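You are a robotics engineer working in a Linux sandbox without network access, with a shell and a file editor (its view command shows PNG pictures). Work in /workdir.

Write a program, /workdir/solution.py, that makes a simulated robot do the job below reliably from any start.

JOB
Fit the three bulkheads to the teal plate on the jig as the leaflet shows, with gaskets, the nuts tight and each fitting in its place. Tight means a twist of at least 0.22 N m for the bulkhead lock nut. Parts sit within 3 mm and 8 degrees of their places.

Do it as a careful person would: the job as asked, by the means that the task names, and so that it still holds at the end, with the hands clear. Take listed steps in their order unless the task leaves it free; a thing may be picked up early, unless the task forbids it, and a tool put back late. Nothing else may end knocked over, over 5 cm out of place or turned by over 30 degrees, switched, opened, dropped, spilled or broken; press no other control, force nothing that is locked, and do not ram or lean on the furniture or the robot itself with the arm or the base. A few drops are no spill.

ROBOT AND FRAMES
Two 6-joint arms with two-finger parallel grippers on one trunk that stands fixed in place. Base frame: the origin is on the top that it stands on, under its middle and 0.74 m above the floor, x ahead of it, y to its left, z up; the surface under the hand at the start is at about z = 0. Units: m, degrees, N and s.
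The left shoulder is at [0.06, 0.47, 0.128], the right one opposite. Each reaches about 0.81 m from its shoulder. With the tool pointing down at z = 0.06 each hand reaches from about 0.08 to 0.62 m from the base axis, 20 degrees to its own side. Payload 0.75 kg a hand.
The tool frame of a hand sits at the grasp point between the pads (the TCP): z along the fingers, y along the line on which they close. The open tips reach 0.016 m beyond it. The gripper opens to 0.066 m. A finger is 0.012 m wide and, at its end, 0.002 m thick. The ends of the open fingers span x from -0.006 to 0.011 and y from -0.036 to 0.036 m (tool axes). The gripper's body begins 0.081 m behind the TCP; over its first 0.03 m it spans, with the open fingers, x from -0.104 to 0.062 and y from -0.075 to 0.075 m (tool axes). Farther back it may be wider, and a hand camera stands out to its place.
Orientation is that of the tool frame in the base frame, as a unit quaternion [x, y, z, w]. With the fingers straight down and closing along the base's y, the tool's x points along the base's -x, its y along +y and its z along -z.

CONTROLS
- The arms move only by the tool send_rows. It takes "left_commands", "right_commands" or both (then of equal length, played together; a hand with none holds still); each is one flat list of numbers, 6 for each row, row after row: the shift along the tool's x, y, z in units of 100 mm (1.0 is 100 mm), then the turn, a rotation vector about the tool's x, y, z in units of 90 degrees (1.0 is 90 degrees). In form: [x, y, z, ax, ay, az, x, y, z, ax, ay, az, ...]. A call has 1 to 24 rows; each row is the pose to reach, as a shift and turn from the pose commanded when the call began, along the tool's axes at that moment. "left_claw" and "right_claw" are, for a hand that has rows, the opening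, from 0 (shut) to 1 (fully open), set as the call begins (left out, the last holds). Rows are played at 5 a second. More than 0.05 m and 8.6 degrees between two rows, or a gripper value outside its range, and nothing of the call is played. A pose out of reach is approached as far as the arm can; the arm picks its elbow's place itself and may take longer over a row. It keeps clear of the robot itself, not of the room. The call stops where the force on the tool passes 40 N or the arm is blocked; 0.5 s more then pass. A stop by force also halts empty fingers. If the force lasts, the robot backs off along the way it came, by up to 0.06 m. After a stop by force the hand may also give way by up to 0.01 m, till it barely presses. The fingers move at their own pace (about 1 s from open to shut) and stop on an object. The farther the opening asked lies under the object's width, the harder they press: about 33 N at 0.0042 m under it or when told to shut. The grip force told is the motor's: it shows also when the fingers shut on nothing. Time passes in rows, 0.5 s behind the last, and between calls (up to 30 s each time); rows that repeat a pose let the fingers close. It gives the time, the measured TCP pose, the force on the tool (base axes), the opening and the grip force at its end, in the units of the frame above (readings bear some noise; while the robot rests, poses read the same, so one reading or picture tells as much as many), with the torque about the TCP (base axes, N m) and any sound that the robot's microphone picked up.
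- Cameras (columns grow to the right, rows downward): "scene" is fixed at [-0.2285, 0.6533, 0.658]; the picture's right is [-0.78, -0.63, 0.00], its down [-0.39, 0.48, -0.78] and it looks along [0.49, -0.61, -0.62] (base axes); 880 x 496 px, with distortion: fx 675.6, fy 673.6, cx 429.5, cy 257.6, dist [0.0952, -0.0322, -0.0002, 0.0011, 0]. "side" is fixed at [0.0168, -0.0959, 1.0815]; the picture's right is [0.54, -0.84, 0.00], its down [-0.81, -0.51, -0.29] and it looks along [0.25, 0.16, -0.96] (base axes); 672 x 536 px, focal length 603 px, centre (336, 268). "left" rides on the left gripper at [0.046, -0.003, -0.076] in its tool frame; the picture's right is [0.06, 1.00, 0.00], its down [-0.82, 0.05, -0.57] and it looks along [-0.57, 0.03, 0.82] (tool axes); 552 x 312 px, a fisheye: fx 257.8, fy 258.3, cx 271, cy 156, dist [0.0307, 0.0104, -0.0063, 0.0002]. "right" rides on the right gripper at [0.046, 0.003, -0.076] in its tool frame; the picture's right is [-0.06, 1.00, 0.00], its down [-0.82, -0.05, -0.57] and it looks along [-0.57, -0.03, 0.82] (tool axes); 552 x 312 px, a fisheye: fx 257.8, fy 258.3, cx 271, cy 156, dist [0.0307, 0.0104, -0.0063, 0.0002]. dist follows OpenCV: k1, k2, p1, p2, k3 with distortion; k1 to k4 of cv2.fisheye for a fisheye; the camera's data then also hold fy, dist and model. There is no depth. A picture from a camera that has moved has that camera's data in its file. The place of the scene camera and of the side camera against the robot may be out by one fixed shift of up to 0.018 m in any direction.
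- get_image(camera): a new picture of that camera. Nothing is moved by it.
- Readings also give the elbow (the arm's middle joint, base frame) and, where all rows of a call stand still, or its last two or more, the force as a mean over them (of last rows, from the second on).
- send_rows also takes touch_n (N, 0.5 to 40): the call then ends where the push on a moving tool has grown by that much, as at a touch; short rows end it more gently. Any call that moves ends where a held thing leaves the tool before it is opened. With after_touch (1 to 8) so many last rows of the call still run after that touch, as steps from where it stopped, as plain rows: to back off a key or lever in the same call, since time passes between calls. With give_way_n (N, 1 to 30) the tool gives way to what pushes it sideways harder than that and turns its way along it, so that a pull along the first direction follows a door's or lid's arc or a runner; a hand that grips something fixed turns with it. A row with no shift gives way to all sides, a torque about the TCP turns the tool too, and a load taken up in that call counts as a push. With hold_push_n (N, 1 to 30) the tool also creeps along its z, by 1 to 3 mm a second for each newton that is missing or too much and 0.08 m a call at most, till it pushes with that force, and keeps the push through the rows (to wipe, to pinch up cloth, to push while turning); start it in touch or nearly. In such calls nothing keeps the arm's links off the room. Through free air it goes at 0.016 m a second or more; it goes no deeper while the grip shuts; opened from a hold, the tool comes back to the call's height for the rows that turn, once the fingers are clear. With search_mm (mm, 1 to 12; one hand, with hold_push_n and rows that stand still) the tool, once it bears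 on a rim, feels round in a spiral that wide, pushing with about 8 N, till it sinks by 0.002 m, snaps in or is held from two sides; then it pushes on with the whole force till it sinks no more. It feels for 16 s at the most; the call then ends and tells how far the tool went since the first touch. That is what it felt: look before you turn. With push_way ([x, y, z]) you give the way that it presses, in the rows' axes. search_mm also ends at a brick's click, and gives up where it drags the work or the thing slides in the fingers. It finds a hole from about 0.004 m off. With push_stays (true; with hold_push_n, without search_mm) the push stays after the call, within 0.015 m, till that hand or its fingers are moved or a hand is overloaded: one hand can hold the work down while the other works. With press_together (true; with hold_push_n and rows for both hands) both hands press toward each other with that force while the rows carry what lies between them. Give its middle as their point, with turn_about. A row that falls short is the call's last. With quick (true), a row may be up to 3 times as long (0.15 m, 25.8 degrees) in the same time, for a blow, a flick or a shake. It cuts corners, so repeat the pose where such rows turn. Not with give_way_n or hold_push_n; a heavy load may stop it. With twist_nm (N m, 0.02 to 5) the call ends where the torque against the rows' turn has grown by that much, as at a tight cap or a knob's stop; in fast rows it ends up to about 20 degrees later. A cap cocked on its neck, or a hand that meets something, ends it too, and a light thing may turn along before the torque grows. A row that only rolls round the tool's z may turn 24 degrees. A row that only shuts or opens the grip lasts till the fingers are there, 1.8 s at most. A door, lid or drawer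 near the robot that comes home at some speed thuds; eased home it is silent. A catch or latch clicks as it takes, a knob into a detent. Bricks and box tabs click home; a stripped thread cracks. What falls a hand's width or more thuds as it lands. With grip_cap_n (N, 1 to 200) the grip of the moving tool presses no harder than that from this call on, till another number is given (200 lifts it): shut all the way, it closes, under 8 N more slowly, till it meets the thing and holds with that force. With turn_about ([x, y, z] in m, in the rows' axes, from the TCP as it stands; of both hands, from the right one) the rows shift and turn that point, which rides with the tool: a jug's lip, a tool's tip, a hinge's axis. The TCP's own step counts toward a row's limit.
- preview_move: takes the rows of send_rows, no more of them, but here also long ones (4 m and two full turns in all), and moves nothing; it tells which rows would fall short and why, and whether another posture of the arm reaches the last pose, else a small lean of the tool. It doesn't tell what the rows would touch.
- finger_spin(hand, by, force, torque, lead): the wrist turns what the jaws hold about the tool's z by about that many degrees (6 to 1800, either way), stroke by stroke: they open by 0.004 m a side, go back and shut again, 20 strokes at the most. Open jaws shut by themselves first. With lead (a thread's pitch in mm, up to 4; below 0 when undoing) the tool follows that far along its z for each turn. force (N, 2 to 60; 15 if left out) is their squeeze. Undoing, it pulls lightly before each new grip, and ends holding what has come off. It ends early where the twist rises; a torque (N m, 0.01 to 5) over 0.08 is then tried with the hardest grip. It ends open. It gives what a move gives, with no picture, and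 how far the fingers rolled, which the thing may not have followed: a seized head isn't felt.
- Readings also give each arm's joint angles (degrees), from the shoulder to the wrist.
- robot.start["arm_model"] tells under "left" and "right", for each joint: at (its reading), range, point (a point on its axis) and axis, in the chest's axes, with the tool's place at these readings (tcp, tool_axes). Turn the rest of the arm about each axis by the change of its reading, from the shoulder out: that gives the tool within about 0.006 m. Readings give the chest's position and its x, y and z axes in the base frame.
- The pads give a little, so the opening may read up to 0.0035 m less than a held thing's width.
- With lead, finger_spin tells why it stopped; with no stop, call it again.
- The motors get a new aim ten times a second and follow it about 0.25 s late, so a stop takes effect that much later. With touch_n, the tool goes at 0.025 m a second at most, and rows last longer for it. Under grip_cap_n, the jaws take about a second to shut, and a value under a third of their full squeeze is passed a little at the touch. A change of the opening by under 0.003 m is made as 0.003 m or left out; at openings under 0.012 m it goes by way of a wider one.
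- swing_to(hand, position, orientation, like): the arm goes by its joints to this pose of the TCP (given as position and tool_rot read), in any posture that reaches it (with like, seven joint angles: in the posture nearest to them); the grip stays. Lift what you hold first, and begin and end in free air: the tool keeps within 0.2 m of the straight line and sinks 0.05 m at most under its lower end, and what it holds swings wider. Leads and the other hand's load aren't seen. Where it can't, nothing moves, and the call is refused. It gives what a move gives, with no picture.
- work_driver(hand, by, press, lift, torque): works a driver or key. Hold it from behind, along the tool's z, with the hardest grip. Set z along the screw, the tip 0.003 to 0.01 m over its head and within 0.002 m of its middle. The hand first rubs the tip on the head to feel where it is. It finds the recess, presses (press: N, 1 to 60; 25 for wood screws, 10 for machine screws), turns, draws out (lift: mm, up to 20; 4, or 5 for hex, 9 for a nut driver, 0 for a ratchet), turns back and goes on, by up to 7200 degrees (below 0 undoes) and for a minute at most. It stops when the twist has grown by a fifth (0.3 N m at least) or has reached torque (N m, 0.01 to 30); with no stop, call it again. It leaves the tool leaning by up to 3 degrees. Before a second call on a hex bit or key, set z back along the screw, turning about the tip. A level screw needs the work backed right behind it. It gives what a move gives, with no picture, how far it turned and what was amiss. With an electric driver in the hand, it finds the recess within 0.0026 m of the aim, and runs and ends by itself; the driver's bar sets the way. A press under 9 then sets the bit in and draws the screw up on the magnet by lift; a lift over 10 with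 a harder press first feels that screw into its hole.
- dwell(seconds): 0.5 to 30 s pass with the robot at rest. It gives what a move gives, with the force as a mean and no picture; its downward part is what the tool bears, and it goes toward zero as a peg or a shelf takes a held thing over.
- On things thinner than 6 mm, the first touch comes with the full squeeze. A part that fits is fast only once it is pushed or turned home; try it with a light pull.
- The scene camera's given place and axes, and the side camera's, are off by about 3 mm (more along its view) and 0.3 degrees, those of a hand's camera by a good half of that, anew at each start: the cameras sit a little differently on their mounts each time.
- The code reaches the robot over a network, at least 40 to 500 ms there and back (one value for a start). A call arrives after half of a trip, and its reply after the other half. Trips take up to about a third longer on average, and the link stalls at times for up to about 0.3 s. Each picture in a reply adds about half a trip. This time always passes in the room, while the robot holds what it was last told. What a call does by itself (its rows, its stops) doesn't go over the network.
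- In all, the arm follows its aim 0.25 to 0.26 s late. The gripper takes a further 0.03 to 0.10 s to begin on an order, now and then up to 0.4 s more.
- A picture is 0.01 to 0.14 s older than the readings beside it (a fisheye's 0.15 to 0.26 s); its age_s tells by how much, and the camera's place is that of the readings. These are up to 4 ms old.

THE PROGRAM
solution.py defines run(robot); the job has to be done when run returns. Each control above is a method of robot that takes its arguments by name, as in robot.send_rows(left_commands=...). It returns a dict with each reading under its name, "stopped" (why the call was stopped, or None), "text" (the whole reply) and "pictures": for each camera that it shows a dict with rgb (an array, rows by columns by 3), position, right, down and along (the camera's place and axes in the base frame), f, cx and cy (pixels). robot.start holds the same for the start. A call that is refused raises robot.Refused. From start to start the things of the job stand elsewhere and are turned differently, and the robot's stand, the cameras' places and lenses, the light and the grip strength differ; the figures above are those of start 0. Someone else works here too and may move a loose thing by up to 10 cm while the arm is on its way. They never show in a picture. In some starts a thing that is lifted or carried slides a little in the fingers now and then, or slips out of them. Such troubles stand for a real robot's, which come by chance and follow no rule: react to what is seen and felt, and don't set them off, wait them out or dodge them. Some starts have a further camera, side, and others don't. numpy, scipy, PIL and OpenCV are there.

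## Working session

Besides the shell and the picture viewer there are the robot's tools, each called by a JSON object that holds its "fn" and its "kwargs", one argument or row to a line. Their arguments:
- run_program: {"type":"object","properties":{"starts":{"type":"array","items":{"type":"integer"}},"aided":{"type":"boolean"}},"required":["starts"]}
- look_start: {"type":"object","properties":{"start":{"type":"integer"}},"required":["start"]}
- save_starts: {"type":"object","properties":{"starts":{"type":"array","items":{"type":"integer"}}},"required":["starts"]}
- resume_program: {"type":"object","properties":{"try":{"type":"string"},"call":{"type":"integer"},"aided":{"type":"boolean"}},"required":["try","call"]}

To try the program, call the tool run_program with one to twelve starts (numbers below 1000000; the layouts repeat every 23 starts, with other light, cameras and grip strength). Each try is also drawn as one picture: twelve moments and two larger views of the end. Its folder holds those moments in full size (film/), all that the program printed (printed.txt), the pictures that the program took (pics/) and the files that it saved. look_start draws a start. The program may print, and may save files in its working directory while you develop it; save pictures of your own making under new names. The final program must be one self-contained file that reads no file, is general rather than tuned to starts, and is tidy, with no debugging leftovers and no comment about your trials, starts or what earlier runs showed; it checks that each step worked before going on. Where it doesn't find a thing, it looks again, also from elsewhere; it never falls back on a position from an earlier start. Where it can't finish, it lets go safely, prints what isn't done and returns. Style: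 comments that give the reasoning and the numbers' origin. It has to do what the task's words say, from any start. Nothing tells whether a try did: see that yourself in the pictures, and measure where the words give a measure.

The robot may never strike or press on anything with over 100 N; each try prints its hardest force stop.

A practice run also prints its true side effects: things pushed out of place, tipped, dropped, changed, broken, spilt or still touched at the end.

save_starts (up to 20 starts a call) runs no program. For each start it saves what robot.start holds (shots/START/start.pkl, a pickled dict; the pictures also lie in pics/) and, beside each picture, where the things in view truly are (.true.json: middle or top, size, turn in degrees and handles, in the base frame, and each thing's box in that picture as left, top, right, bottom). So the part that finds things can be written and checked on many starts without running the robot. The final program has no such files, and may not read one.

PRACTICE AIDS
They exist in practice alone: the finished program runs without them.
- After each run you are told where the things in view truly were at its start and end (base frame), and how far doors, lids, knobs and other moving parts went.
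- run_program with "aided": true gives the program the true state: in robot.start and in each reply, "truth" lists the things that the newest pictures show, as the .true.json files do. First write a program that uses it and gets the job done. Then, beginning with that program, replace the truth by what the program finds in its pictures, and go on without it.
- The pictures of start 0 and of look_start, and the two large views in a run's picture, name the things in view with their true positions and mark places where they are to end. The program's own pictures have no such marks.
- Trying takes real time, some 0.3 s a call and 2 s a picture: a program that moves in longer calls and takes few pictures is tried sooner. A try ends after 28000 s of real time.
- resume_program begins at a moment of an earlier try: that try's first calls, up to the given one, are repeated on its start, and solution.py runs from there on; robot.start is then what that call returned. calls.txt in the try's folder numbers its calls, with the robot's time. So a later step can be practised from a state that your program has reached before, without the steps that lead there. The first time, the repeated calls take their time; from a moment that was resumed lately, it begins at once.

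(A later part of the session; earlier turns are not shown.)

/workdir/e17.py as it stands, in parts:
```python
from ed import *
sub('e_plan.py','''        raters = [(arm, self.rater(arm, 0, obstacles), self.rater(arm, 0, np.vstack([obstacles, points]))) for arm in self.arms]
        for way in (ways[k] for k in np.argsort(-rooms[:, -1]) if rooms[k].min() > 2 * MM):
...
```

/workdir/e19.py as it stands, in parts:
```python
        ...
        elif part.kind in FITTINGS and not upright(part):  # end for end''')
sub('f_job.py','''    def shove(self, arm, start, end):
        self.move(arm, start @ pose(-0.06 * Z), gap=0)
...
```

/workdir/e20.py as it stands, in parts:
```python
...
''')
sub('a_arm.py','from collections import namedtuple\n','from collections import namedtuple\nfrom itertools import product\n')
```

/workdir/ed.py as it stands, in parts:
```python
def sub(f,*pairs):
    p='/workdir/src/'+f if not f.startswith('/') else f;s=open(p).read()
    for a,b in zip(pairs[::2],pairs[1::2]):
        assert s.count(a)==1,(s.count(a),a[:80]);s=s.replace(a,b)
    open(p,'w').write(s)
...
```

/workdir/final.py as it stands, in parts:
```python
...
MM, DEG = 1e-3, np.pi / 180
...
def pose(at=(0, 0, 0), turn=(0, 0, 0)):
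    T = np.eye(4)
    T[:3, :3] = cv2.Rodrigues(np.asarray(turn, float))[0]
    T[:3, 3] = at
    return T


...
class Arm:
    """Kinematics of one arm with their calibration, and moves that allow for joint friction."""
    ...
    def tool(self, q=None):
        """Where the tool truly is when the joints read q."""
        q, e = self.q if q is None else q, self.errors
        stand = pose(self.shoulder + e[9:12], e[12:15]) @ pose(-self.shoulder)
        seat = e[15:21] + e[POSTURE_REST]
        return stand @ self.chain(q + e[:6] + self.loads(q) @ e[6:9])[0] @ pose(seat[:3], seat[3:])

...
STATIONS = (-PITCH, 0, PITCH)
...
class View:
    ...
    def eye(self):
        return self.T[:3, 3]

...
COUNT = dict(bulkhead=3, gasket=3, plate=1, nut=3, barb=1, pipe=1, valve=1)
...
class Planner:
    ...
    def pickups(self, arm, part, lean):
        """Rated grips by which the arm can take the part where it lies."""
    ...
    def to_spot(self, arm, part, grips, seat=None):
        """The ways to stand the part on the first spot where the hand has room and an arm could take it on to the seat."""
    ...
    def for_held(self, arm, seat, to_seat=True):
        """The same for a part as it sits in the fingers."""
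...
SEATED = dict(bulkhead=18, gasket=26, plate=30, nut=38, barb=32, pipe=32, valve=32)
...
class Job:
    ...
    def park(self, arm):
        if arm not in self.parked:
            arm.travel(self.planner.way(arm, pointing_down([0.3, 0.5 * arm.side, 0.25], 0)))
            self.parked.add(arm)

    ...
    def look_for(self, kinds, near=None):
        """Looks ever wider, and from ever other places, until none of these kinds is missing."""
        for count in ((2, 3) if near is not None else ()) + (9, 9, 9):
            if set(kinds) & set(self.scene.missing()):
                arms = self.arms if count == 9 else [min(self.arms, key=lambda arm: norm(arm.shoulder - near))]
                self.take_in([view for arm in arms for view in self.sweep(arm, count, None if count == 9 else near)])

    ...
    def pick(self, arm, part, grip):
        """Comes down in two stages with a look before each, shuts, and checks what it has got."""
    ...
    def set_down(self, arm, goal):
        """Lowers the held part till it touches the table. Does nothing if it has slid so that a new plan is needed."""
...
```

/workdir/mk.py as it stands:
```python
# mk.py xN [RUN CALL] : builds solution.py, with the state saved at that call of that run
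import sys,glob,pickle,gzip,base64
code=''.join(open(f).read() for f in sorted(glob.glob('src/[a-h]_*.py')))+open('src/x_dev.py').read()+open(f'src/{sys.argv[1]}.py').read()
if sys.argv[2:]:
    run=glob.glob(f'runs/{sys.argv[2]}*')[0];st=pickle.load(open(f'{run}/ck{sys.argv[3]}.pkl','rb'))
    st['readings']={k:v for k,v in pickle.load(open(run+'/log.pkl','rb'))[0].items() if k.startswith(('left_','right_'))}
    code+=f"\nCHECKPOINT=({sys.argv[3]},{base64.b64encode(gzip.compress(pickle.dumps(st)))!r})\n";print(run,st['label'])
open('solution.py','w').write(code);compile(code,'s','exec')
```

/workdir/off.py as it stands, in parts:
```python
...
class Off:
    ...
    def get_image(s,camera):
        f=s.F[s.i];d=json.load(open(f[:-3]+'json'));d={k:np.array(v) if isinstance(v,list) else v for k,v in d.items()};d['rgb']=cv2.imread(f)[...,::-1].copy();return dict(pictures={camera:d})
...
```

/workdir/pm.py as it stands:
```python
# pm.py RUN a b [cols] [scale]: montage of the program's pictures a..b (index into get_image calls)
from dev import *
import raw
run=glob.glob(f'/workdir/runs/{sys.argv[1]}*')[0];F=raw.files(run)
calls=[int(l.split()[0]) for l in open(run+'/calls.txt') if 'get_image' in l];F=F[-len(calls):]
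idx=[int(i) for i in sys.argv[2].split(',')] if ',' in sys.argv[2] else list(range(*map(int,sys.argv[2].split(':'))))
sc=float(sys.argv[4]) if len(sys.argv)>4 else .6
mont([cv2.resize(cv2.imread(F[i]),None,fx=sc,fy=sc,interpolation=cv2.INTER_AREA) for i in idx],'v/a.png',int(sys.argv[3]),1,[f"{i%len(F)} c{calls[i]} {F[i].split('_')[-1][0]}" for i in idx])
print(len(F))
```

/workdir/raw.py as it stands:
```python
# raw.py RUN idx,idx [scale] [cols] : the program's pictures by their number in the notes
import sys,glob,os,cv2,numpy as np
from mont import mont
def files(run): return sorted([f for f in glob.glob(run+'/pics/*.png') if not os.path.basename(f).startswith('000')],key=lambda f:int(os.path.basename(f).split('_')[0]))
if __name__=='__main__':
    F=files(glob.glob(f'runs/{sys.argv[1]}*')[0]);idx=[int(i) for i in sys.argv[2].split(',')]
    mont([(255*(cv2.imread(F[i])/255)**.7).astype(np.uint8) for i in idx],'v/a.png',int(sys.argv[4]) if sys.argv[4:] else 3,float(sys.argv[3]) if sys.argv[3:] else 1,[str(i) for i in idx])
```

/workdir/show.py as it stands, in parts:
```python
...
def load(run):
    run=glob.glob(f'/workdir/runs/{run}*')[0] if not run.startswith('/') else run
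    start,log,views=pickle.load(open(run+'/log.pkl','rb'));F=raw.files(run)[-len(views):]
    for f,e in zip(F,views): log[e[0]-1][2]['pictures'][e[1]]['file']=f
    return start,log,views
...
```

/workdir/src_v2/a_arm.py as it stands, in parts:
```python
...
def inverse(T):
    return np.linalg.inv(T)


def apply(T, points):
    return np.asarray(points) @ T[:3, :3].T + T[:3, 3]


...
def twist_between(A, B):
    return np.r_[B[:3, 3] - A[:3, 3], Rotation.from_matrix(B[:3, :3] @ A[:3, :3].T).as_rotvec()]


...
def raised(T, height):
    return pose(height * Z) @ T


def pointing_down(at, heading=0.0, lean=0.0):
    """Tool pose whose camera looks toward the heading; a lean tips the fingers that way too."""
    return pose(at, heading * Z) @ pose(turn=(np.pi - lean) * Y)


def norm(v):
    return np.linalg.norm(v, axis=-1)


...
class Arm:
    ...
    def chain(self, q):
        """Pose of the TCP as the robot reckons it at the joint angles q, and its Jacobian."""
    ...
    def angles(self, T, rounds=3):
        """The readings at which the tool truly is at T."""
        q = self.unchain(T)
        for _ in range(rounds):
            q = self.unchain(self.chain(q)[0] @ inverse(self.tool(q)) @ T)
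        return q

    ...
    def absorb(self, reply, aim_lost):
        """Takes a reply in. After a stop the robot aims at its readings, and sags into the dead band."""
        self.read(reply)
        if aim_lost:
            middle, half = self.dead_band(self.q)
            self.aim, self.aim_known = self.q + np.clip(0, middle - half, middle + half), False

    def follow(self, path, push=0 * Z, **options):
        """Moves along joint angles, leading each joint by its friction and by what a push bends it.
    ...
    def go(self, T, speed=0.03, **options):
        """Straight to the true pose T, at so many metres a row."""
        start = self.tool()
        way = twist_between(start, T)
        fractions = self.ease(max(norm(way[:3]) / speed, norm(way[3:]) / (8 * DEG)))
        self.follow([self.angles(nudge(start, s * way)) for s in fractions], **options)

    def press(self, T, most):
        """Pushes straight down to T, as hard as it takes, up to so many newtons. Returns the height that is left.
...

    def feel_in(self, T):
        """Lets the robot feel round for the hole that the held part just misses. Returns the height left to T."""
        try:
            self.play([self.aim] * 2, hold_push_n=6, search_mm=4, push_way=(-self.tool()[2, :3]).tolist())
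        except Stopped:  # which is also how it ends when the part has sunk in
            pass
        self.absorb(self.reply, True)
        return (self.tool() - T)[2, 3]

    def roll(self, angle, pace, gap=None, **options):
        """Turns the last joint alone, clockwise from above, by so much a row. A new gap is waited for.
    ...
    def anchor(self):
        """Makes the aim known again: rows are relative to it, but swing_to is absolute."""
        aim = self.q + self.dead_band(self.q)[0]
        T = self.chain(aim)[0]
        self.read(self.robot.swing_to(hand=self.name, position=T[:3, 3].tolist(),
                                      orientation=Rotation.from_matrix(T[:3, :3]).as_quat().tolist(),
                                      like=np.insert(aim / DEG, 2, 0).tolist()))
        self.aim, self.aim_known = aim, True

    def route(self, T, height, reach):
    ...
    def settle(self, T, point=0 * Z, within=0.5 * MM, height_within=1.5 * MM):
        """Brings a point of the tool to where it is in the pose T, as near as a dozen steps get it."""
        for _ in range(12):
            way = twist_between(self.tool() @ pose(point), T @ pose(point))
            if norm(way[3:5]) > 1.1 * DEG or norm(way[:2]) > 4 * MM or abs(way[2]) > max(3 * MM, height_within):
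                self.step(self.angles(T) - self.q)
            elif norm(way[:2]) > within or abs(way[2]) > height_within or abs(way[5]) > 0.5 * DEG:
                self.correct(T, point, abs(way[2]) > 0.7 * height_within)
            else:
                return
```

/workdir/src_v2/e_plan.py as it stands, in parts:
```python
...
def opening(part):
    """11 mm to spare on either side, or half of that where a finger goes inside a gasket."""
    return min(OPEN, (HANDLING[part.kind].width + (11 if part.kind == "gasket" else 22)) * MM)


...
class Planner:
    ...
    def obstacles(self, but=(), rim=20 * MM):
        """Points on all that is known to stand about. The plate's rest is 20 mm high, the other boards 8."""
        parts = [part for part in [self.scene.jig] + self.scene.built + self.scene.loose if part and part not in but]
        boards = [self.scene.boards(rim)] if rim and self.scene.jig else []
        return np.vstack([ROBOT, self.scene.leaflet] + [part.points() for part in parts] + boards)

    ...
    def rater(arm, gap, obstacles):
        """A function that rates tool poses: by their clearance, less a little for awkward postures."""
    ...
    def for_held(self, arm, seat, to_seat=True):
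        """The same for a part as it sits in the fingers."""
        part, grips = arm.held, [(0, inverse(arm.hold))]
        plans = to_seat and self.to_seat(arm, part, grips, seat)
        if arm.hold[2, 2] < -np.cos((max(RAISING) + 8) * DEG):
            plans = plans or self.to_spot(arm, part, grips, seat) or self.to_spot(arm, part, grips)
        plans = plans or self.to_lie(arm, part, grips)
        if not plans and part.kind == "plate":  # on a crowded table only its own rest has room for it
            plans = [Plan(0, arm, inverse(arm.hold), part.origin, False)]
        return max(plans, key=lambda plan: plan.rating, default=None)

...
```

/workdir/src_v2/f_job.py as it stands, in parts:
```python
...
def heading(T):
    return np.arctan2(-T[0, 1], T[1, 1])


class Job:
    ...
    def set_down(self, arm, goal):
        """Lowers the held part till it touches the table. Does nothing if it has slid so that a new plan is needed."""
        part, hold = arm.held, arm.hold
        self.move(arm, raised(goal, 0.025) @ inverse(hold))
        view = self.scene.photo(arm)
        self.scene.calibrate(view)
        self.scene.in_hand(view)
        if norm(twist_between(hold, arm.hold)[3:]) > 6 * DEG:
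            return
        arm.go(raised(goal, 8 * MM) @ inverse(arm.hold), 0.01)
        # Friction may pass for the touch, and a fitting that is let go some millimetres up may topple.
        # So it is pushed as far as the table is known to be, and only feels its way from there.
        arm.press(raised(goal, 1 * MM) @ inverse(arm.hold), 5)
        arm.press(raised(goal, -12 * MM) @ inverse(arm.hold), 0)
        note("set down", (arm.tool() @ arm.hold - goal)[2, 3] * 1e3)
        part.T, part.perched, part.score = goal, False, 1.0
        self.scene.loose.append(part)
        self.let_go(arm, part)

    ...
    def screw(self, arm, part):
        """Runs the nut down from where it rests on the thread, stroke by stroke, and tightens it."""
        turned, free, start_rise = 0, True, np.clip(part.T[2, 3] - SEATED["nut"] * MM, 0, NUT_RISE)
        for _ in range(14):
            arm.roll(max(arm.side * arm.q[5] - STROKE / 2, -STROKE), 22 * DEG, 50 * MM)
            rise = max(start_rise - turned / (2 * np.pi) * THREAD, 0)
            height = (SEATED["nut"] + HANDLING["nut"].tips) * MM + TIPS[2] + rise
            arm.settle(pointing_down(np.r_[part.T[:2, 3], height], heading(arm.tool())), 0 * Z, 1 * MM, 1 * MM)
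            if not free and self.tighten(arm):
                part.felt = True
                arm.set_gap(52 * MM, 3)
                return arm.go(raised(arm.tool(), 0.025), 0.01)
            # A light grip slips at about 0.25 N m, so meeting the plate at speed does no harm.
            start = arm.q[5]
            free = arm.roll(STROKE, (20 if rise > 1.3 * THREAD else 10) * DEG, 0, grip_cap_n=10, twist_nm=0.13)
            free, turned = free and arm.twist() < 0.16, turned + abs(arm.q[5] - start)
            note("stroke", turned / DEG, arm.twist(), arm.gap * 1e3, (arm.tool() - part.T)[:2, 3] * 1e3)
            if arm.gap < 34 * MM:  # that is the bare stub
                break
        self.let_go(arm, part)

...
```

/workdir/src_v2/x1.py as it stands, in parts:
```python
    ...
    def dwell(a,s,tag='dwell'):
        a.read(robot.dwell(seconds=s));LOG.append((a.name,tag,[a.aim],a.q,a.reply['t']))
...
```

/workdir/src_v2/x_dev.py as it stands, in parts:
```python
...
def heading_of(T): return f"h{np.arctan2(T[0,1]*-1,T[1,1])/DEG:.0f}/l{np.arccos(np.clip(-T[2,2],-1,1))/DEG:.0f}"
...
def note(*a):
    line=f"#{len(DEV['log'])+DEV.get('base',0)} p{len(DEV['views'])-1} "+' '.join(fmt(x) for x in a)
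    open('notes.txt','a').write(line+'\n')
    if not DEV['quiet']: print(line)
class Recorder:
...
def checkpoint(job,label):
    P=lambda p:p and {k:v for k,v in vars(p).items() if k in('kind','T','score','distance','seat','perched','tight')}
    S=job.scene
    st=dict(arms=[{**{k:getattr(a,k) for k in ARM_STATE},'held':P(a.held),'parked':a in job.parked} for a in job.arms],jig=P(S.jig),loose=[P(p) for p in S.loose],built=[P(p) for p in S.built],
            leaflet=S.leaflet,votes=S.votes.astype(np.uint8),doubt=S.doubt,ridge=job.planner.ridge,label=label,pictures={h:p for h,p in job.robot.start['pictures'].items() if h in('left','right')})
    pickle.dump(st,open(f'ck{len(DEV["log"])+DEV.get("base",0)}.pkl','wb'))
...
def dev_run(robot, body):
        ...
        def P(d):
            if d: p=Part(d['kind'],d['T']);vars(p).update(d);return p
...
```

```bash
cd /workdir && grep get_image runs/047_start2026/calls.txt | awk '{print NR-1": "$1}' | sed -n '128,148p' | tr '\n' ';'; python pm.py 047_start2026 130:142 3 0.8
```

```text
127: 948;128: 950;129: 952;130: 955;131: 957;132: 961;133: 963;134: 965;135: 967;136: 969;137: 971;138: 973;139: 975;140: 978;141: 982;142: 984;143: 986;144: 988;145: 990;146: 992;147: 994;200
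```

View /workdir/v/a.png

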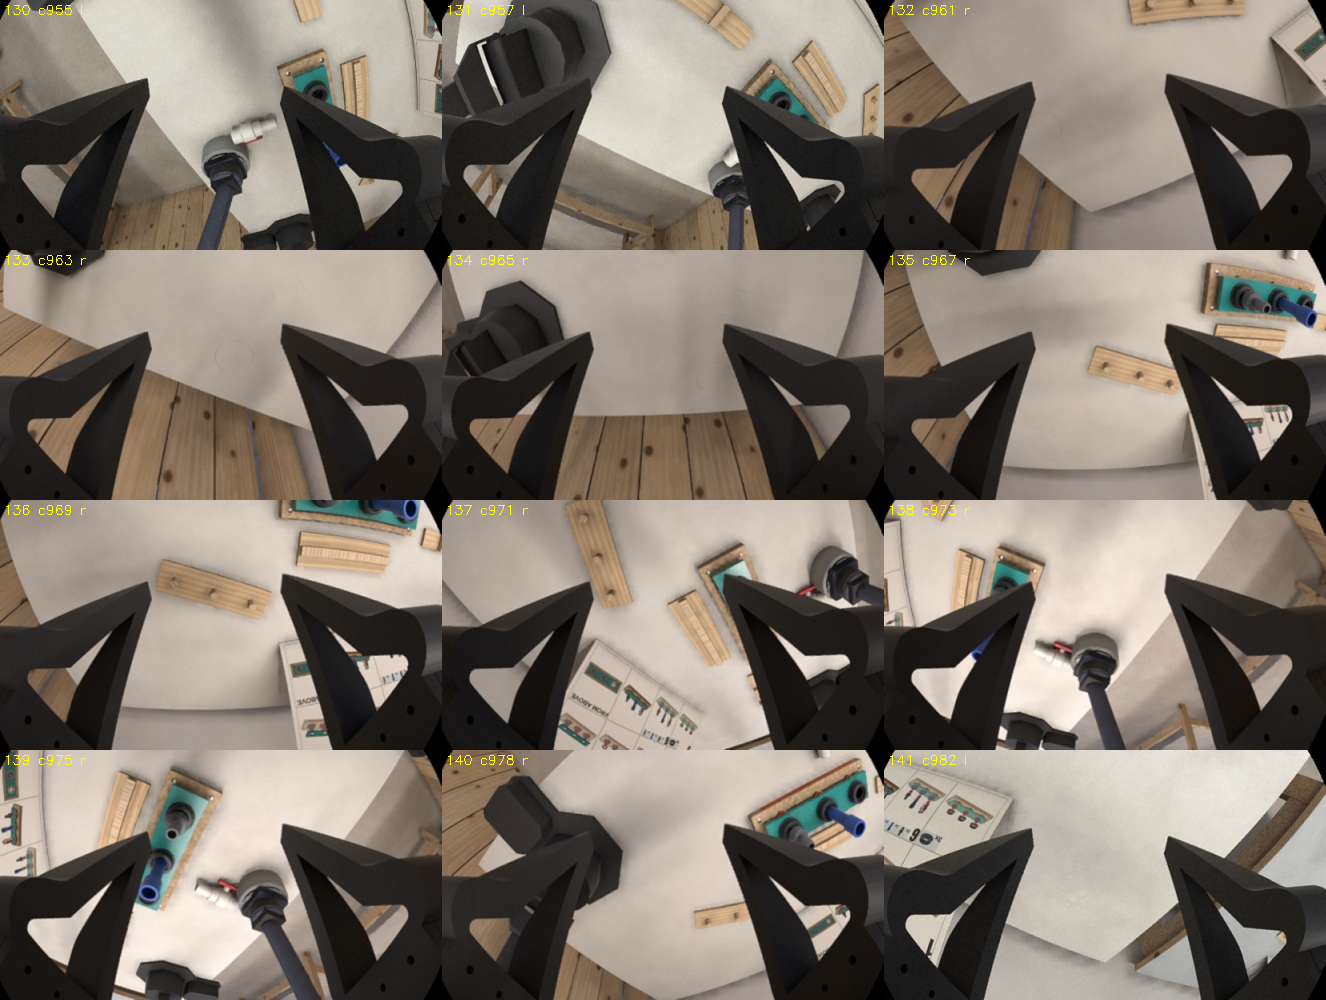

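```bash
cd /workdir && python pm.py 047_start2026 117:126 3 0.8; cat runs/047_start2026/printed.txt | cut -c1-600; cat off.py
```

```text
200
Stopped: found no place for the valve. Not done: valve at station 1.
# offline scene from the pictures of a run without a log
from dev import *
import raw,json
exec(source())
VERB=[False]
def note(*a):
    if VERB[0]: print(*a)
class Off:
    def __init__(s,run):
        s.run=glob.glob(f'/workdir/runs/{run}*')[0];n=int(s.run.split('start')[-1])
        s.start=pickle.load(open(f'/workdir/shots/{n}/start.pkl','rb'))
        s.calls=[int(l.split()[0]) for l in open(s.run+'/calls.txt') if 'get_image' in l];s.F=raw.files(s.run)[-len(s.calls):]
        s.job=Job(s);s.S=s.job.scene;s.P=s.job.planner
    def get_image(s,camera):
        f=s.F[s.i];d=json.load(open(f[:-3]+'json'));d={k:np.array(v) if isinstance(v,list) else v for k,v in d.items()};d['rgb']=cv2.imread(f)[...,::-1].copy();return dict(pictures={camera:d})
    def view(s,i,gap=OPEN):
        s.i=i;arm=s.job.arms['right' in os.path.basename(s.F[i])];arm.gap=gap;v=s.S.photo(arm);arm.q=v.q;return v
    def begin(s): s.job.take_in([s.view(i) for i in range(18)])
    def build(s,n):
        S=s.S
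        for kind,k in STEPS[:n]:
            p=Part(kind,np.eye(4));p.seat=pose([STATIONS[k]*MM,0,SEATED[kind]*MM]);p.T=S.jig.T@p.seat;S.built.append(p)
            if kind=='bulkhead': S.jig.solids=S.jig.solids+[Solid('black',18,18.1,hexagon(46,STATIONS[k]))]
        S.loose=[p for p in S.loose if sum(q.kind==p.kind for q in S.built)==0]
import os
def say(p): return f"{p.kind} {p.centre().round(4).tolist()} tilt {np.arccos(np.clip(p.T[2,2],-1,1))/DEG:.0f} toward {np.arctan2(p.T[1,2],p.T[0,2])/DEG:.0f} score {p.score:.2f} perched {p.perched}"
```

View /workdir/v/a.png

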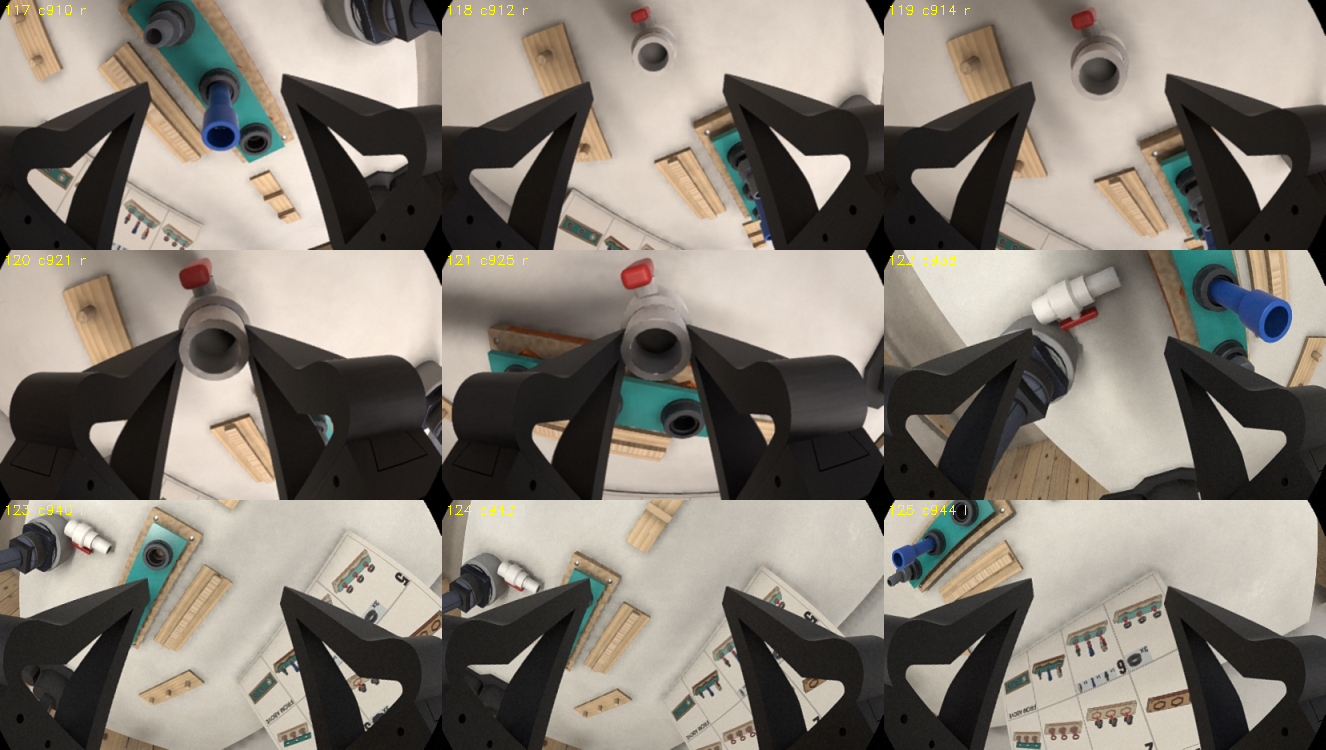

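```bash
cd /workdir && cat > src/x23.py <<'EOF'
WATCH=[False]
_play2=Arm.play
def play2(self,*a,**k):
    try: return _play2(self,*a,**k)
    finally:
        if WATCH[0]:
            f=self.reply[self.name+'_contact_force']
            r=self.robot.get_image(camera='scene')
            t=[t for t in r.get('truth',[]) if t['name']=='drain valve']
            if not t:
                r=self.robot.get_image(camera=self.name);t=[t for t in r.get('truth',[]) if t['name']=='drain valve']
            T=self.tool();P=T@self.hold
            note('watch',T[:3,3]*1e3,heading_of(T),'gap',self.gap*1e3,'f',f,'model',P[:3,3]*1e3,P[:2,2]/DEG,str({k:t[0].get(k) for k in('centre','tilt','turn','yaw')}) if t else None)
Arm.play=play2
def body(job):
    job.look_for(COUNT)
    checkpoint(job,'swept')
    S=job.scene
    seat=pose([STATIONS[0]*MM,0,SEATED['valve']*MM],-90*DEG*Z)
    job.planner.spots=lambda part: np.array([[0.105,0.04,0]])
    for k in range(3):
        valve=[p for p in S.loose if p.kind=='valve'][0]
        arm=job.arms[1]
        plans=job.planner.to_spot(arm,valve,job.planner.pickups(arm,valve,0))
        plan=max(plans,key=lambda p:p.rating)
        note('plan',plan.rating,valve.T[:3,3],heading_of(valve.T@plan.grip),heading_of(plan.goal@plan.grip))
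        job.pick(arm,valve,plan.grip)
        plan=job.planner.for_held(arm,None,False)
        WATCH[0]=True
        job.set_down(arm,plan.goal)
        job.park(arm)
        WATCH[0]=False
def run(robot): dev_run(robot,body)
EOF
python mk.py x23; python - <<'EOF'
import json,glob
f=glob.glob('/workdir/shots/2026/**/*scene*.true.json',recursive=True)[0]
d=json.load(open(f))
for t in (d if isinstance(d,list) else d.get('things',d)): print({k:v for k,v in t.items() if k in('name','centre','turn','tilt')})
EOF
```

```text
{'name': 'bulkhead plate', 'centre': [0.25, 0.306, 0.024], 'tilt': 0}
{'name': 'small bulkhead', 'centre': [0.121, 0.145, 0.016], 'tilt': 0}
{'name': 'bulkhead gasket', 'centre': [0.31, 0.066, 0.019], 'tilt': 0}
{'name': 'small bulkhead', 'centre': [0.385, 0.342, 0.016], 'tilt': 0}
{'name': 'bulkhead gasket', 'centre': [0.308, -0.004, 0.019], 'tilt': 0}
{'name': 'small bulkhead', 'centre': [0.156, 0.309, 0.016], 'tilt': 0}
{'name': 'bulkhead gasket', 'centre': [0.305, -0.074, 0.019], 'tilt': 0}
{'name': 'drain valve', 'centre': [0.236, -0.269, 0.044], 'tilt': 0}
{'name': 'overflow pipe', 'centre': [0.369, -0.214, 0.056], 'tilt': 0}
{'name': 'return barb', 'centre': [0.392, 0.031, 0.037], 'tilt': 0}
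{'name': 'bulkhead lock nut', 'centre': [0.328, -0.452, 0.008], 'tilt': 0}
{'name': 'bulkhead lock nut', 'centre': [-0.017, -0.22, 0.008], 'tilt': 0}
{'name': 'bulkhead lock nut', 'centre': [0.221, -0.348, 0.008], 'tilt': 0}
{'name': 'gasket board', 'centre': [0.308, -0.004, 0.009], 'tilt': 0}
{'name': 'fitting board', 'centre': [0.378, -0.248, 0.014], 'tilt': 0}
{'name': 'plate rest', 'centre': [0.25, 0.306, 0.01], 'tilt': 0}
```

{"fn": "run_program", "kwargs": {
  "starts": [2026],
  "aided": true
}}

```text
start 2026: the program ran to its end; ended at 226 s after 147 calls; force stops 0; side effects: none; picture: runs/050_start2026/film.png
truly, at the start (base frame, m): bulkhead plate middle [0.25, 0.306, 0.024], turned -91.0 degrees; small bulkhead middle [0.121, 0.145, 0.016], turned -59.0 degrees; bulkhead gasket middle [0.31, 0.066, 0.019], turned -92.0 degrees; small bulkhead middle [0.385, 0.342, 0.016], turned -12.0 degrees; bulkhead gasket middle [0.308, -0.004, 0.019], turned -92.0 degrees; small bulkhead middle [0.156, 0.309, 0.016], turned 153.0 degrees; bulkhead gasket middle [0.305, -0.074, 0.019], turned -92.0 degrees; drain valve middle [0.236, -0.269, 0.044], turned -11.0 degrees; overflow pipe middle [0.369, -0.214, 0.056], turned -174.0 degrees; return barb middle [0.392, 0.031, 0.037], turned -55.0 degrees; bulkhead lock nut middle [0.328, -0.452, 0.008], turned 159.0 degrees; bulkhead lock nut middle [-0.017, -0.22, 0.008], turned 19.0 degrees; bulkhead lock nut middle [0.221, -0.348, 0.008], turned 33.0 degrees; gasket board middle [0.308, -0.004, 0.009], turned -92.0 degrees; fitting board middle [0.378, -0.248, 0.014], turned -111.0 degrees; plate rest middle [0.25, 0.306, 0.01], turned -91.0 degrees
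truly, at the end (base frame, m): bulkhead plate middle [0.25, 0.306, 0.024], turned -91.0 degrees; small bulkhead middle [0.121, 0.145, 0.016], turned -59.0 degrees; bulkhead gasket middle [0.31, 0.066, 0.019], turned -92.0 degrees; small bulkhead middle [0.385, 0.342, 0.016], turned -12.0 degrees; bulkhead gasket middle [0.308, -0.004, 0.019], turned -92.0 degrees; small bulkhead middle [0.156, 0.309, 0.016], turned 153.0 degrees; bulkhead gasket middle [0.305, -0.074, 0.019], turned -92.0 degrees; drain valve middle [0.114, 0.037, 0.044], turned 28.0 degrees; overflow pipe middle [0.369, -0.214, 0.056], turned -174.0 degrees; return barb middle [0.392, 0.031, 0.037], turned -55.0 degrees; bulkhead lock nut middle [0.328, -0.452, 0.008], turned 159.0 degrees; bulkhead lock nut middle [-0.017, -0.22, 0.008], turned 19.0 degrees; bulkhead lock nut middle [0.221, -0.348, 0.008], turned 33.0 degrees; plate rest middle [0.25, 0.306, 0.01], turned -91.0 degrees; fitting board middle [0.378, -0.248, 0.014], turned -111.0 degrees
```

```bash
cd /workdir && grep -v "jig score" runs/050_start2026/notes.txt | cut -c1-230
```

```text
#44 p17 seen [] 13
#44 p17 plan 1.92 [0.229 -0.263 -0.001] h47/l0 h90/l0
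#47 p18 closely ('valve', np.float64(0.74)) [0.3 -0.4 1.7]
#49 p19 closely ('valve', np.float64(0.76)) [-0.035 -0.071 0.183]
#51 p19 gripped valve 27.40 22.20 [-1.1 0.6 -0.9]
#53 p20 hold 0.27 0.86 [-0.5 0.4 0.1 -0.4 0.1 -1.8]
#55 p20 watch [229.6 -263.1 139.3] h49/l0 gap 27.40 f [-1.6 -3.7 -4.2] model [227.1 -266.3 53.9] [0.2 0.3] {'centre': [0.234, -0.272, 0.097], 'tilt': 0, 'turn': None, 'yaw': -10.0}
#57 p20 watch [104.3 43.0 110.4] h88/l0 gap 27.40 f [-1.2 -2.2 -3.0] model [104.3 39.3 25.0] [0.0 0.1] {'centre': [0.114, 0.034, 0.066], 'tilt': 0, 'turn': None, 'yaw': 30.0}
#58 p21 hold 0.63 0.88 [0.0 0.0 0.0 0.0 0.0 0.0]
#60 p21 watch [107.0 43.8 93.1] h88/l0 gap 27.40 f [0.9 9.7 1.6] model [107.2 40.1 7.7] [-0.1 0.1] {'centre': [0.117, 0.036, 0.05], 'tilt': 0, 'turn': None, 'yaw': 30.0}
#62 p21 watch [102.4 43.0 88.2] h88/l0 gap 27.40 f [-0.5 -2.6 -1.9] model [102.3 39.0 2.7] [0.1 0.3] {'centre': [0.112, 0.036, 0.045], 'tilt': 0, 'turn': None, 'yaw': 30.0}
#62 p21 press 0 [-2.6 -0.6 1.7 -0.3 0.1 0.0] [-0.5 -2.6 -1.9]
#64 p21 watch [104.6 42.5 87.0] h88/l0 gap 27.40 f [-0.7 -9.8 -4.3] model [104.9 38.6 1.6] [-0.1 0.3] {'centre': [0.114, 0.036, 0.044], 'tilt': 0, 'turn': None, 'yaw': 30.0}
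#64 p21 press 0 [-0.3 -1.0 0.5 -0.3 -0.1 0.1] [-0.7 -9.8 -4.3]
#66 p21 watch [104.6 43.0 87.0] h88/l0 gap 27.40 f [0.9 7.6 1.1] model [104.9 39.3 1.5] [-0.1 0.1] {'centre': [0.114, 0.036, 0.044], 'tilt': 0, 'turn': None, 'yaw': 30.0}
#68 p21 watch [104.6 44.7 86.7] h88/l1 gap 27.40 f [0.1 12.0 4.5] model [104.8 41.8 1.2] [-0.0 -0.4] {'centre': [0.114, 0.038, 0.044], 'tilt': 0, 'turn': None, 'yaw': 29.0}
#68 p21 press 0 [-0.3 1.2 13.2 0.4 -0.0 -0.0] [0.1 12.0 4.5]
#70 p21 watch [104.6 44.2 87.0] h88/l1 gap 27.40 f [0.1 0.3 -0.6] model [104.8 41.0 1.5] [-0.0 -0.2] {'centre': [0.114, 0.037, 0.044], 'tilt': 0, 'turn': None, 'yaw': 29.0}
#70 p21 set down 1.53
#72 p21 watch [104.6 44.7 87.0] h88/l1 gap 51.50 f [1.1 7.0 1.0] model [104.8 41.8 1.5] [-0.1 -0.4] {'centre': [0.114, 0.038, 0.044], 'tilt': 0, 'turn': None, 'yaw': 29.0}
#74 p21 watch [103.4 43.8 120.8] h88/l1 gap 51.50 f [-1.0 -14.7 -4.1] model [103.6 41.1 35.3] [-0.1 -0.6] {'centre': [0.114, 0.038, 0.044], 'tilt': 0, 'turn': None, 'yaw': 29.0}
#76 p21 watch [103.5 44.5 139.8] h88/l1 gap 51.50 f [-0.2 -3.4 -3.1] model [103.7 41.9 54.4] [-0.1 -0.6] {'centre': [0.114, 0.038, 0.044], 'tilt': 0, 'turn': None, 'yaw': 29.0}
#79 p21 watch [296.9 -500.6 251.1] h0/l0 gap 51.50 f [-7.6 0.6 -6.5] model [293.0 -500.2 165.6] [0.2 -0.4] {'centre': [0.114, 0.038, 0.044], 'tilt': 0, 'turn': None, 'yaw': 29.0}
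#79 p21 plan 1.84 [0.105 0.040 0.000] h90/l0 h90/l0
#82 p22 closely ('valve', np.float64(0.76)) [-0.5 3.2 0.5]
#84 p23 closely ('valve', np.float64(0.68)) [-0.2 -1.3 -1.0]
#89 p23 gripped valve 27.40 22.20 [-0.7 -0.1 -2.9]
#91 p24 hold 0.19 0.95 [-0.5 -0.5 -1.4 0.4 0.2 -1.2]
#93 p24 watch [105.3 41.8 108.4] h89/l0 gap 27.40 f [1.5 4.4 -1.0] model [105.0 38.4 22.4] [0.1 0.3] {'centre': [0.115, 0.034, 0.066], 'tilt': 1, 'turn': None, 'yaw': 30.0}
#94 p25 hold 0.72 0.97 [0.0 0.0 0.0 0.0 0.0 0.0]
#96 p25 watch [105.7 42.9 92.0] h89/l0 gap 27.40 f [1.3 15.3 2.7] model [105.8 39.8 5.9] [-0.1 0.1] {'centre': [0.115, 0.036, 0.049], 'tilt': 1, 'turn': None, 'yaw': 30.0}
#98 p25 watch [104.1 43.7 87.1] h89/l1 gap 27.40 f [0.2 6.8 -1.2] model [103.9 40.8 1.0] [0.1 0.1] {'centre': [0.113, 0.037, 0.044], 'tilt': 1, 'turn': None, 'yaw': 30.0}
#98 p25 press 0 [-1.0 0.8 0.0 -0.1 0.1 0.1] [0.2 6.8 -1.2]
#100 p25 watch [104.2 43.7 87.2] h89/l1 gap 27.40 f [-0.4 -1.5 -2.4] model [104.0 40.8 1.1] [0.1 0.0] {'centre': [0.113, 0.037, 0.044], 'tilt': 1, 'turn': None, 'yaw': 30.0}
#102 p25 watch [104.4 44.2 86.7] h89/l1 gap 27.40 f [-0.1 9.2 3.1] model [104.2 41.6 0.7] [0.0 -0.1] {'centre': [0.113, 0.037, 0.044], 'tilt': 1, 'turn': None, 'yaw': 29.0}
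#102 p25 press 0 [-0.7 1.3 12.7 0.1 0.0 0.1] [-0.1 9.2 3.1]
#104 p25 watch [104.4 43.3 87.1] h89/l1 gap 27.40 f [-0.4 0.7 -1.7] model [104.2 40.3 1.0] [0.0 0.1] {'centre': [0.113, 0.036, 0.044], 'tilt': 1, 'turn': None, 'yaw': 29.0}
#104 p25 set down 1.03
#106 p25 watch [104.5 43.4 87.4] h89/l1 gap 51.10 f [0.0 1.8 -0.7] model [104.3 40.5 1.3] [0.0 0.0] {'centre': [0.113, 0.036, 0.044], 'tilt': 1, 'turn': None, 'yaw': 29.0}
#108 p25 watch [105.8 41.8 119.9] h89/l1 gap 51.10 f [-0.7 -13.1 -6.4] model [105.6 38.8 33.9] [0.1 0.0] {'centre': [0.113, 0.036, 0.044], 'tilt': 0, 'turn': None, 'yaw': 29.0}
#110 p25 watch [106.8 41.5 142.5] h89/l1 gap 51.10 f [1.4 11.6 3.6] model [106.5 38.7 56.4] [0.1 -0.1] {'centre': [0.113, 0.036, 0.044], 'tilt': 0, 'turn': None, 'yaw': 29.0}
#113 p25 watch [296.2 -499.7 251.5] h0/l0 gap 51.10 f [-5.4 1.7 -3.5] model [293.0 -500.7 165.5] [0.2 0.7] {'centre': [0.113, 0.036, 0.044], 'tilt': 0, 'turn': None, 'yaw': 29.0}
#113 p25 plan 1.84 [0.105 0.040 0.000] h90/l0 h90/l0
#116 p26 closely ('valve', np.float64(0.69)) [-1.7 0.2 1.0]
#118 p27 closely ('valve', np.float64(0.7)) [-0.7 -0.2 0.5]
#123 p27 gripped valve 27.40 22.10 [0.7 0.2 -1.2]
#125 p28 hold 0.18 0.91 [1.7 0.0 0.2 -0.1 0.5 -0.7]
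#127 p28 watch [105.8 43.6 110.2] h89/l0 gap 27.40 f [0.4 7.7 1.3] model [105.8 40.2 24.3] [-0.1 0.1] {'centre': [0.116, 0.037, 0.067], 'tilt': 1, 'turn': None, 'yaw': 30.0}
#128 p29 hold 0.63 0.88 [0.0 0.0 0.0 0.0 0.0 0.0]
#130 p29 watch [104.5 44.1 92.0] h90/l0 gap 27.40 f [0.7 13.1 1.2] model [104.3 40.7 6.2] [0.1 0.1] {'centre': [0.114, 0.038, 0.049], 'tilt': 1, 'turn': None, 'yaw': 30.0}
#132 p29 watch [106.6 43.0 86.9] h90/l0 gap 27.40 f [2.0 14.2 6.7] model [106.6 39.6 1.0] [-0.0 0.1] {'centre': [0.116, 0.037, 0.044], 'tilt': 1, 'turn': None, 'yaw': 30.0}
#132 p29 press 0 [1.6 -0.2 -0.0 -0.1 -0.0 0.3] [2.0 14.2 6.7]
#134 p29 watch [106.7 43.2 86.8] h90/l0 gap 27.40 f [0.1 2.9 0.4] model [106.8 40.0 0.9] [-0.0 -0.0] {'centre': [0.116, 0.036, 0.044], 'tilt': 1, 'turn': None, 'yaw': 30.0}
#136 p29 watch [105.8 44.6 87.0] h90/l1 gap 27.00 f [1.5 9.6 6.6] model [106.1 42.2 1.1] [-0.2 -0.6] {'centre': [0.115, 0.037, 0.044], 'tilt': 2, 'turn': None, 'yaw': 29.0}
#136 p29 press 0 [0.8 1.3 13.2 0.6 -0.2 0.2] [1.5 9.6 6.6]
#138 p29 watch [105.9 44.9 87.1] h90/l1 gap 27.00 f [0.0 8.3 2.3] model [106.2 42.6 1.2] [-0.2 -0.7] {'centre': [0.115, 0.037, 0.045], 'tilt': 2, 'turn': None, 'yaw': 29.0}
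#138 p29 set down 1.20
#140 p29 watch [106.1 44.9 87.3] h90/l1 gap 51.10 f [0.7 0.6 -0.8] model [106.5 42.7 1.4] [-0.3 -0.7] {'centre': [0.116, 0.034, 0.044], 'tilt': 4, 'turn': None, 'yaw': 28.0}
#142 p29 watch [107.0 45.3 119.0] h90/l1 gap 51.10 f [0.2 4.4 -0.1] model [107.4 43.3 33.1] [-0.3 -0.9] {'centre': [0.114, 0.036, 0.044], 'tilt': 0, 'turn': None, 'yaw': 28.0}
#144 p29 watch [106.7 44.9 140.1] h90/l1 gap 51.10 f [0.6 9.8 2.1] model [107.1 43.0 54.2] [-0.3 -0.9] {'centre': [0.114, 0.037, 0.044], 'tilt': 0, 'turn': None, 'yaw': 28.0}
#147 p29 watch [296.0 -499.6 250.0] h0/l0 gap 51.10 f [-8.4 1.3 -5.7] model [292.4 -500.4 164.1] [0.2 0.5] {'centre': [0.114, 0.037, 0.044], 'tilt': 0, 'turn': None, 'yaw': 28.0}
```

```bash
cd /workdir && cat ed.py && python - <<'EOF'
from ed import *
sub('a_arm.py','''    def feel_in(self, T):''','''    def touch_down(self, T):
        """Lowers the hand, in steps of 4 mm, till its load stands on something about at T.

        The shoulder alone does that. The other joints would move on after the touch and tilt the load
        on its foot, and from a tilt of 2 degrees the valve may rock over as it is let go."""
        q, push = self.angles(T), 0
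        down = np.eye(6)[1] / -self.chain(q)[1][2, 1]
        self.go(self.tool(q - 7 * MM * down), 0.008)
        for _ in range(7):
            left = (self.tool() - T)[2, 3]
            self.follow([self.q + k * MM * down for k in range(1, 5)], -push * Z)
            note("touch", push, twist_between(T, self.tool()) / np.repeat([MM, DEG], 3))
            if left - (self.tool() - T)[2, 3] < 1.5 * MM:
                if push or left < 2 * MM:
                    break
                push = 5  # so high up, it may only be friction
        self.follow([self.q])

    def feel_in(self, T):''',
'''        self.aim, self.aim_known = aim, True
''','''        self.aim, self.aim_known, self.extra_lag[:] = aim, True, 0
''',
'''as near as a dozen steps get it."""''','''as near as a dozen steps get it.

        Tells how far off it is left."""''',
'''            else:
                return
''','''            else:
                break
        return norm(apply(T, point) - apply(self.tool(), point))
''')
sub('f_job.py','''        arm.go(raised(goal, 8 * MM) @ inverse(arm.hold), 0.01)
        # Friction may pass for the touch, and a fitting that is let go some millimetres up may topple.
        # So it is pushed as far as the table is known to be, and only feels its way from there.
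        arm.press(raised(goal, 1 * MM) @ inverse(arm.hold), 5)
        arm.press(raised(goal, -12 * MM) @ inverse(arm.hold), 0)
''','''        arm.touch_down(goal @ inverse(arm.hold))
''',
'''            arm.settle(pointing_down(np.r_[part.T[:2, 3], height], heading(arm.tool())), 0 * Z, 1 * MM, 1 * MM)
''','''            T = pointing_down(np.r_[part.T[:2, 3], height], heading(arm.tool()))
            if not arm.aim_known:  # a hand with an unknown aim may creep up, and lift the bulkhead out of its pocket
                arm.go(raised(arm.tool(), 0.025), 0.01)
                arm.anchor()
                arm.settle(raised(T, 0.02), 0 * Z, 1.5 * MM, 3 * MM)
                arm.go(T, 0.008)
            if arm.settle(T, 0 * Z, 1 * MM, 1 * MM) > 3 * MM:
                continue
''',
'''        for _ in range(14):
            arm.roll(max(''','''        for _ in range(18):
            arm.roll(max(''')
sub('e_plan.py','''        if not plans and part.kind == "plate":  # on a crowded table only its own rest has room for it
''','''        if not plans and not to_seat:  # on a crowded table there is only the place that it came from
''')
EOF
grep -n "for_held" src/*.py
cat > src/x23.py <<'EOF'
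WATCH=[False]
def watch(self,what):
    r=self.robot.get_image(camera='scene')
    t=[t for t in r.get('truth',[]) if t['name']=='drain valve']
    if not t:
        r=self.robot.get_image(camera=self.name);t=[t for t in r.get('truth',[]) if t['name']=='drain valve']
    T=self.tool();P=T@self.hold
    note('watch',what,heading_of(T),'model',P[:3,3]*1e3,P[:2,2]/DEG,str([t[0].get(k) for k in('centre','tilt','yaw')]) if t else None)
_set_gap=Arm.set_gap
def set_gap(self,*a,**k):
    if WATCH[0]: watch(self,'before')
    _set_gap(self,*a,**k)
    if WATCH[0]: watch(self,'after ')
Arm.set_gap=set_gap
def body(job):
    r=job.robot.dwell(seconds=0.5)
    for a in job.arms: a.absorb(r,True)
    S=job.scene
    for k,handle in enumerate((180,-60,180,0,-90,180,150,180)):
        valve=[p for p in S.loose if p.kind=='valve'][0]
        arm=job.arms[1 if k<6 else 0]
        goal=pose([0.105,0.04,0],handle*DEG*Z)
        rate=job.planner.rater(arm,opening(valve),job.planner.obstacles([valve]))
        grip=max(job.planner.pickups(arm,valve,0),key=lambda e:e[0]+rate(goal@e[1]))[1]
        note('plan',handle,heading_of(valve.T@grip),heading_of(goal@grip))
        job.pick(arm,valve,grip)
        WATCH[0]=True
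        job.set_down(arm,goal)
        WATCH[0]=False
        watch(arm,'end   ')
def run(robot): dev_run(robot,body)
EOF
ls runs/050_start2026; python mk.py x23 050_start2026 44
```

```text
def sub(f,*pairs):
    p='/workdir/src/'+f if not f.startswith('/') else f;s=open(p).read()
    for a,b in zip(pairs[::2],pairs[1::2]):
        assert s.count(a)==1,(s.count(a),a[:80]);s=s.replace(a,b)
    open(p,'w').write(s)
def between(f,a,b,new):
    p='/workdir/src/'+f;s=open(p).read();i=s.index(a);j=s.index(b,i+1) if b else len(s);open(p,'w').write(s[:i]+new+s[j:])
src/e_plan.py:203:    def for_held(self, arm, seat, to_seat=True):
src/f_job.py:435:        plan = self.planner.for_held(arm, goal, self.chances > 0) or self.planner.for_held(arm, goal)
src/f_job.py:486:                    plan = arm.held and self.planner.for_held(arm, None, False)
src/x15.py:41:        plan=job.planner.for_held(arm,job.scene.jig.T@seat)
src/x23.py:28:        plan=job.planner.for_held(arm,None,False)
calls.txt
ck147.pkl
ck44.pkl
film
film.png
log.pkl
notes.txt
pics
printed.txt
solution.py
runs/050_start2026 swept
```

{"fn": "resume_program", "kwargs": {
  "try": "050_start2026",
  "call": 44,
  "aided": true
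}}

```text
start 2026: the program ran to its end; ended at 191 s after 73 calls; force stops 0; side effects: none; picture: runs/051_start2026/film.png
truly, at the start (base frame, m): bulkhead plate middle [0.25, 0.306, 0.024], turned -91.0 degrees; small bulkhead middle [0.121, 0.145, 0.016], turned -59.0 degrees; bulkhead gasket middle [0.31, 0.066, 0.019], turned -92.0 degrees; small bulkhead middle [0.385, 0.342, 0.016], turned -12.0 degrees; bulkhead gasket middle [0.308, -0.004, 0.019], turned -92.0 degrees; small bulkhead middle [0.156, 0.309, 0.016], turned 153.0 degrees; bulkhead gasket middle [0.305, -0.074, 0.019], turned -92.0 degrees; drain valve middle [0.236, -0.269, 0.044], turned -11.0 degrees; overflow pipe middle [0.369, -0.214, 0.056], turned -174.0 degrees; return barb middle [0.392, 0.031, 0.037], turned -55.0 degrees; bulkhead lock nut middle [0.328, -0.452, 0.008], turned 159.0 degrees; bulkhead lock nut middle [-0.017, -0.22, 0.008], turned 19.0 degrees; bulkhead lock nut middle [0.221, -0.348, 0.008], turned 33.0 degrees; gasket board middle [0.308, -0.004, 0.009], turned -92.0 degrees; fitting board middle [0.378, -0.248, 0.014], turned -111.0 degrees; plate rest middle [0.25, 0.306, 0.01], turned -91.0 degrees
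truly, at the end (base frame, m): bulkhead plate middle [0.25, 0.306, 0.024], turned -91.0 degrees; small bulkhead middle [0.121, 0.145, 0.016], turned -59.0 degrees; bulkhead gasket middle [0.31, 0.066, 0.019], turned -92.0 degrees; small bulkhead middle [0.385, 0.342, 0.016], turned -12.0 degrees; bulkhead gasket middle [0.308, -0.004, 0.019], turned -92.0 degrees; small bulkhead middle [0.156, 0.309, 0.016], turned 153.0 degrees; bulkhead gasket middle [0.305, -0.074, 0.019], turned -92.0 degrees; drain valve middle [0.1, 0.042, 0.044], turned -88.0 degrees; overflow pipe middle [0.369, -0.214, 0.056], turned -174.0 degrees; return barb middle [0.392, 0.031, 0.037], turned -55.0 degrees; bulkhead lock nut middle [0.328, -0.452, 0.008], turned 159.0 degrees; bulkhead lock nut middle [-0.017, -0.22, 0.008], turned 19.0 degrees; bulkhead lock nut middle [0.221, -0.348, 0.008], turned 33.0 degrees; gasket board middle [0.308, -0.004, 0.009], turned -92.0 degrees; plate rest middle [0.25, 0.306, 0.01], turned -91.0 degrees; fitting board middle [0.378, -0.248, 0.014], turned -111.0 degrees
Traceback (most recent call last):
  File "solution.py", line 2060, in dev_run
    try: body(job)
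         ~~~~^^^^^
  File "solution.py", line 2094, in body
    job.pick(arm,valve,grip)
    ~~~~~~~~^^^^^^^^^^^^^^^^
  File "solution.py", line 1635, in pick
    self.look_closely(arm, part)
    ~~~~~~~~~~~~~~~~~^^^^^^^^^^^
  File "solution.py", line 1607, in look_closely
    raise Lost(part)
<run_path>.Lost: lost sight or hold of a valve
```

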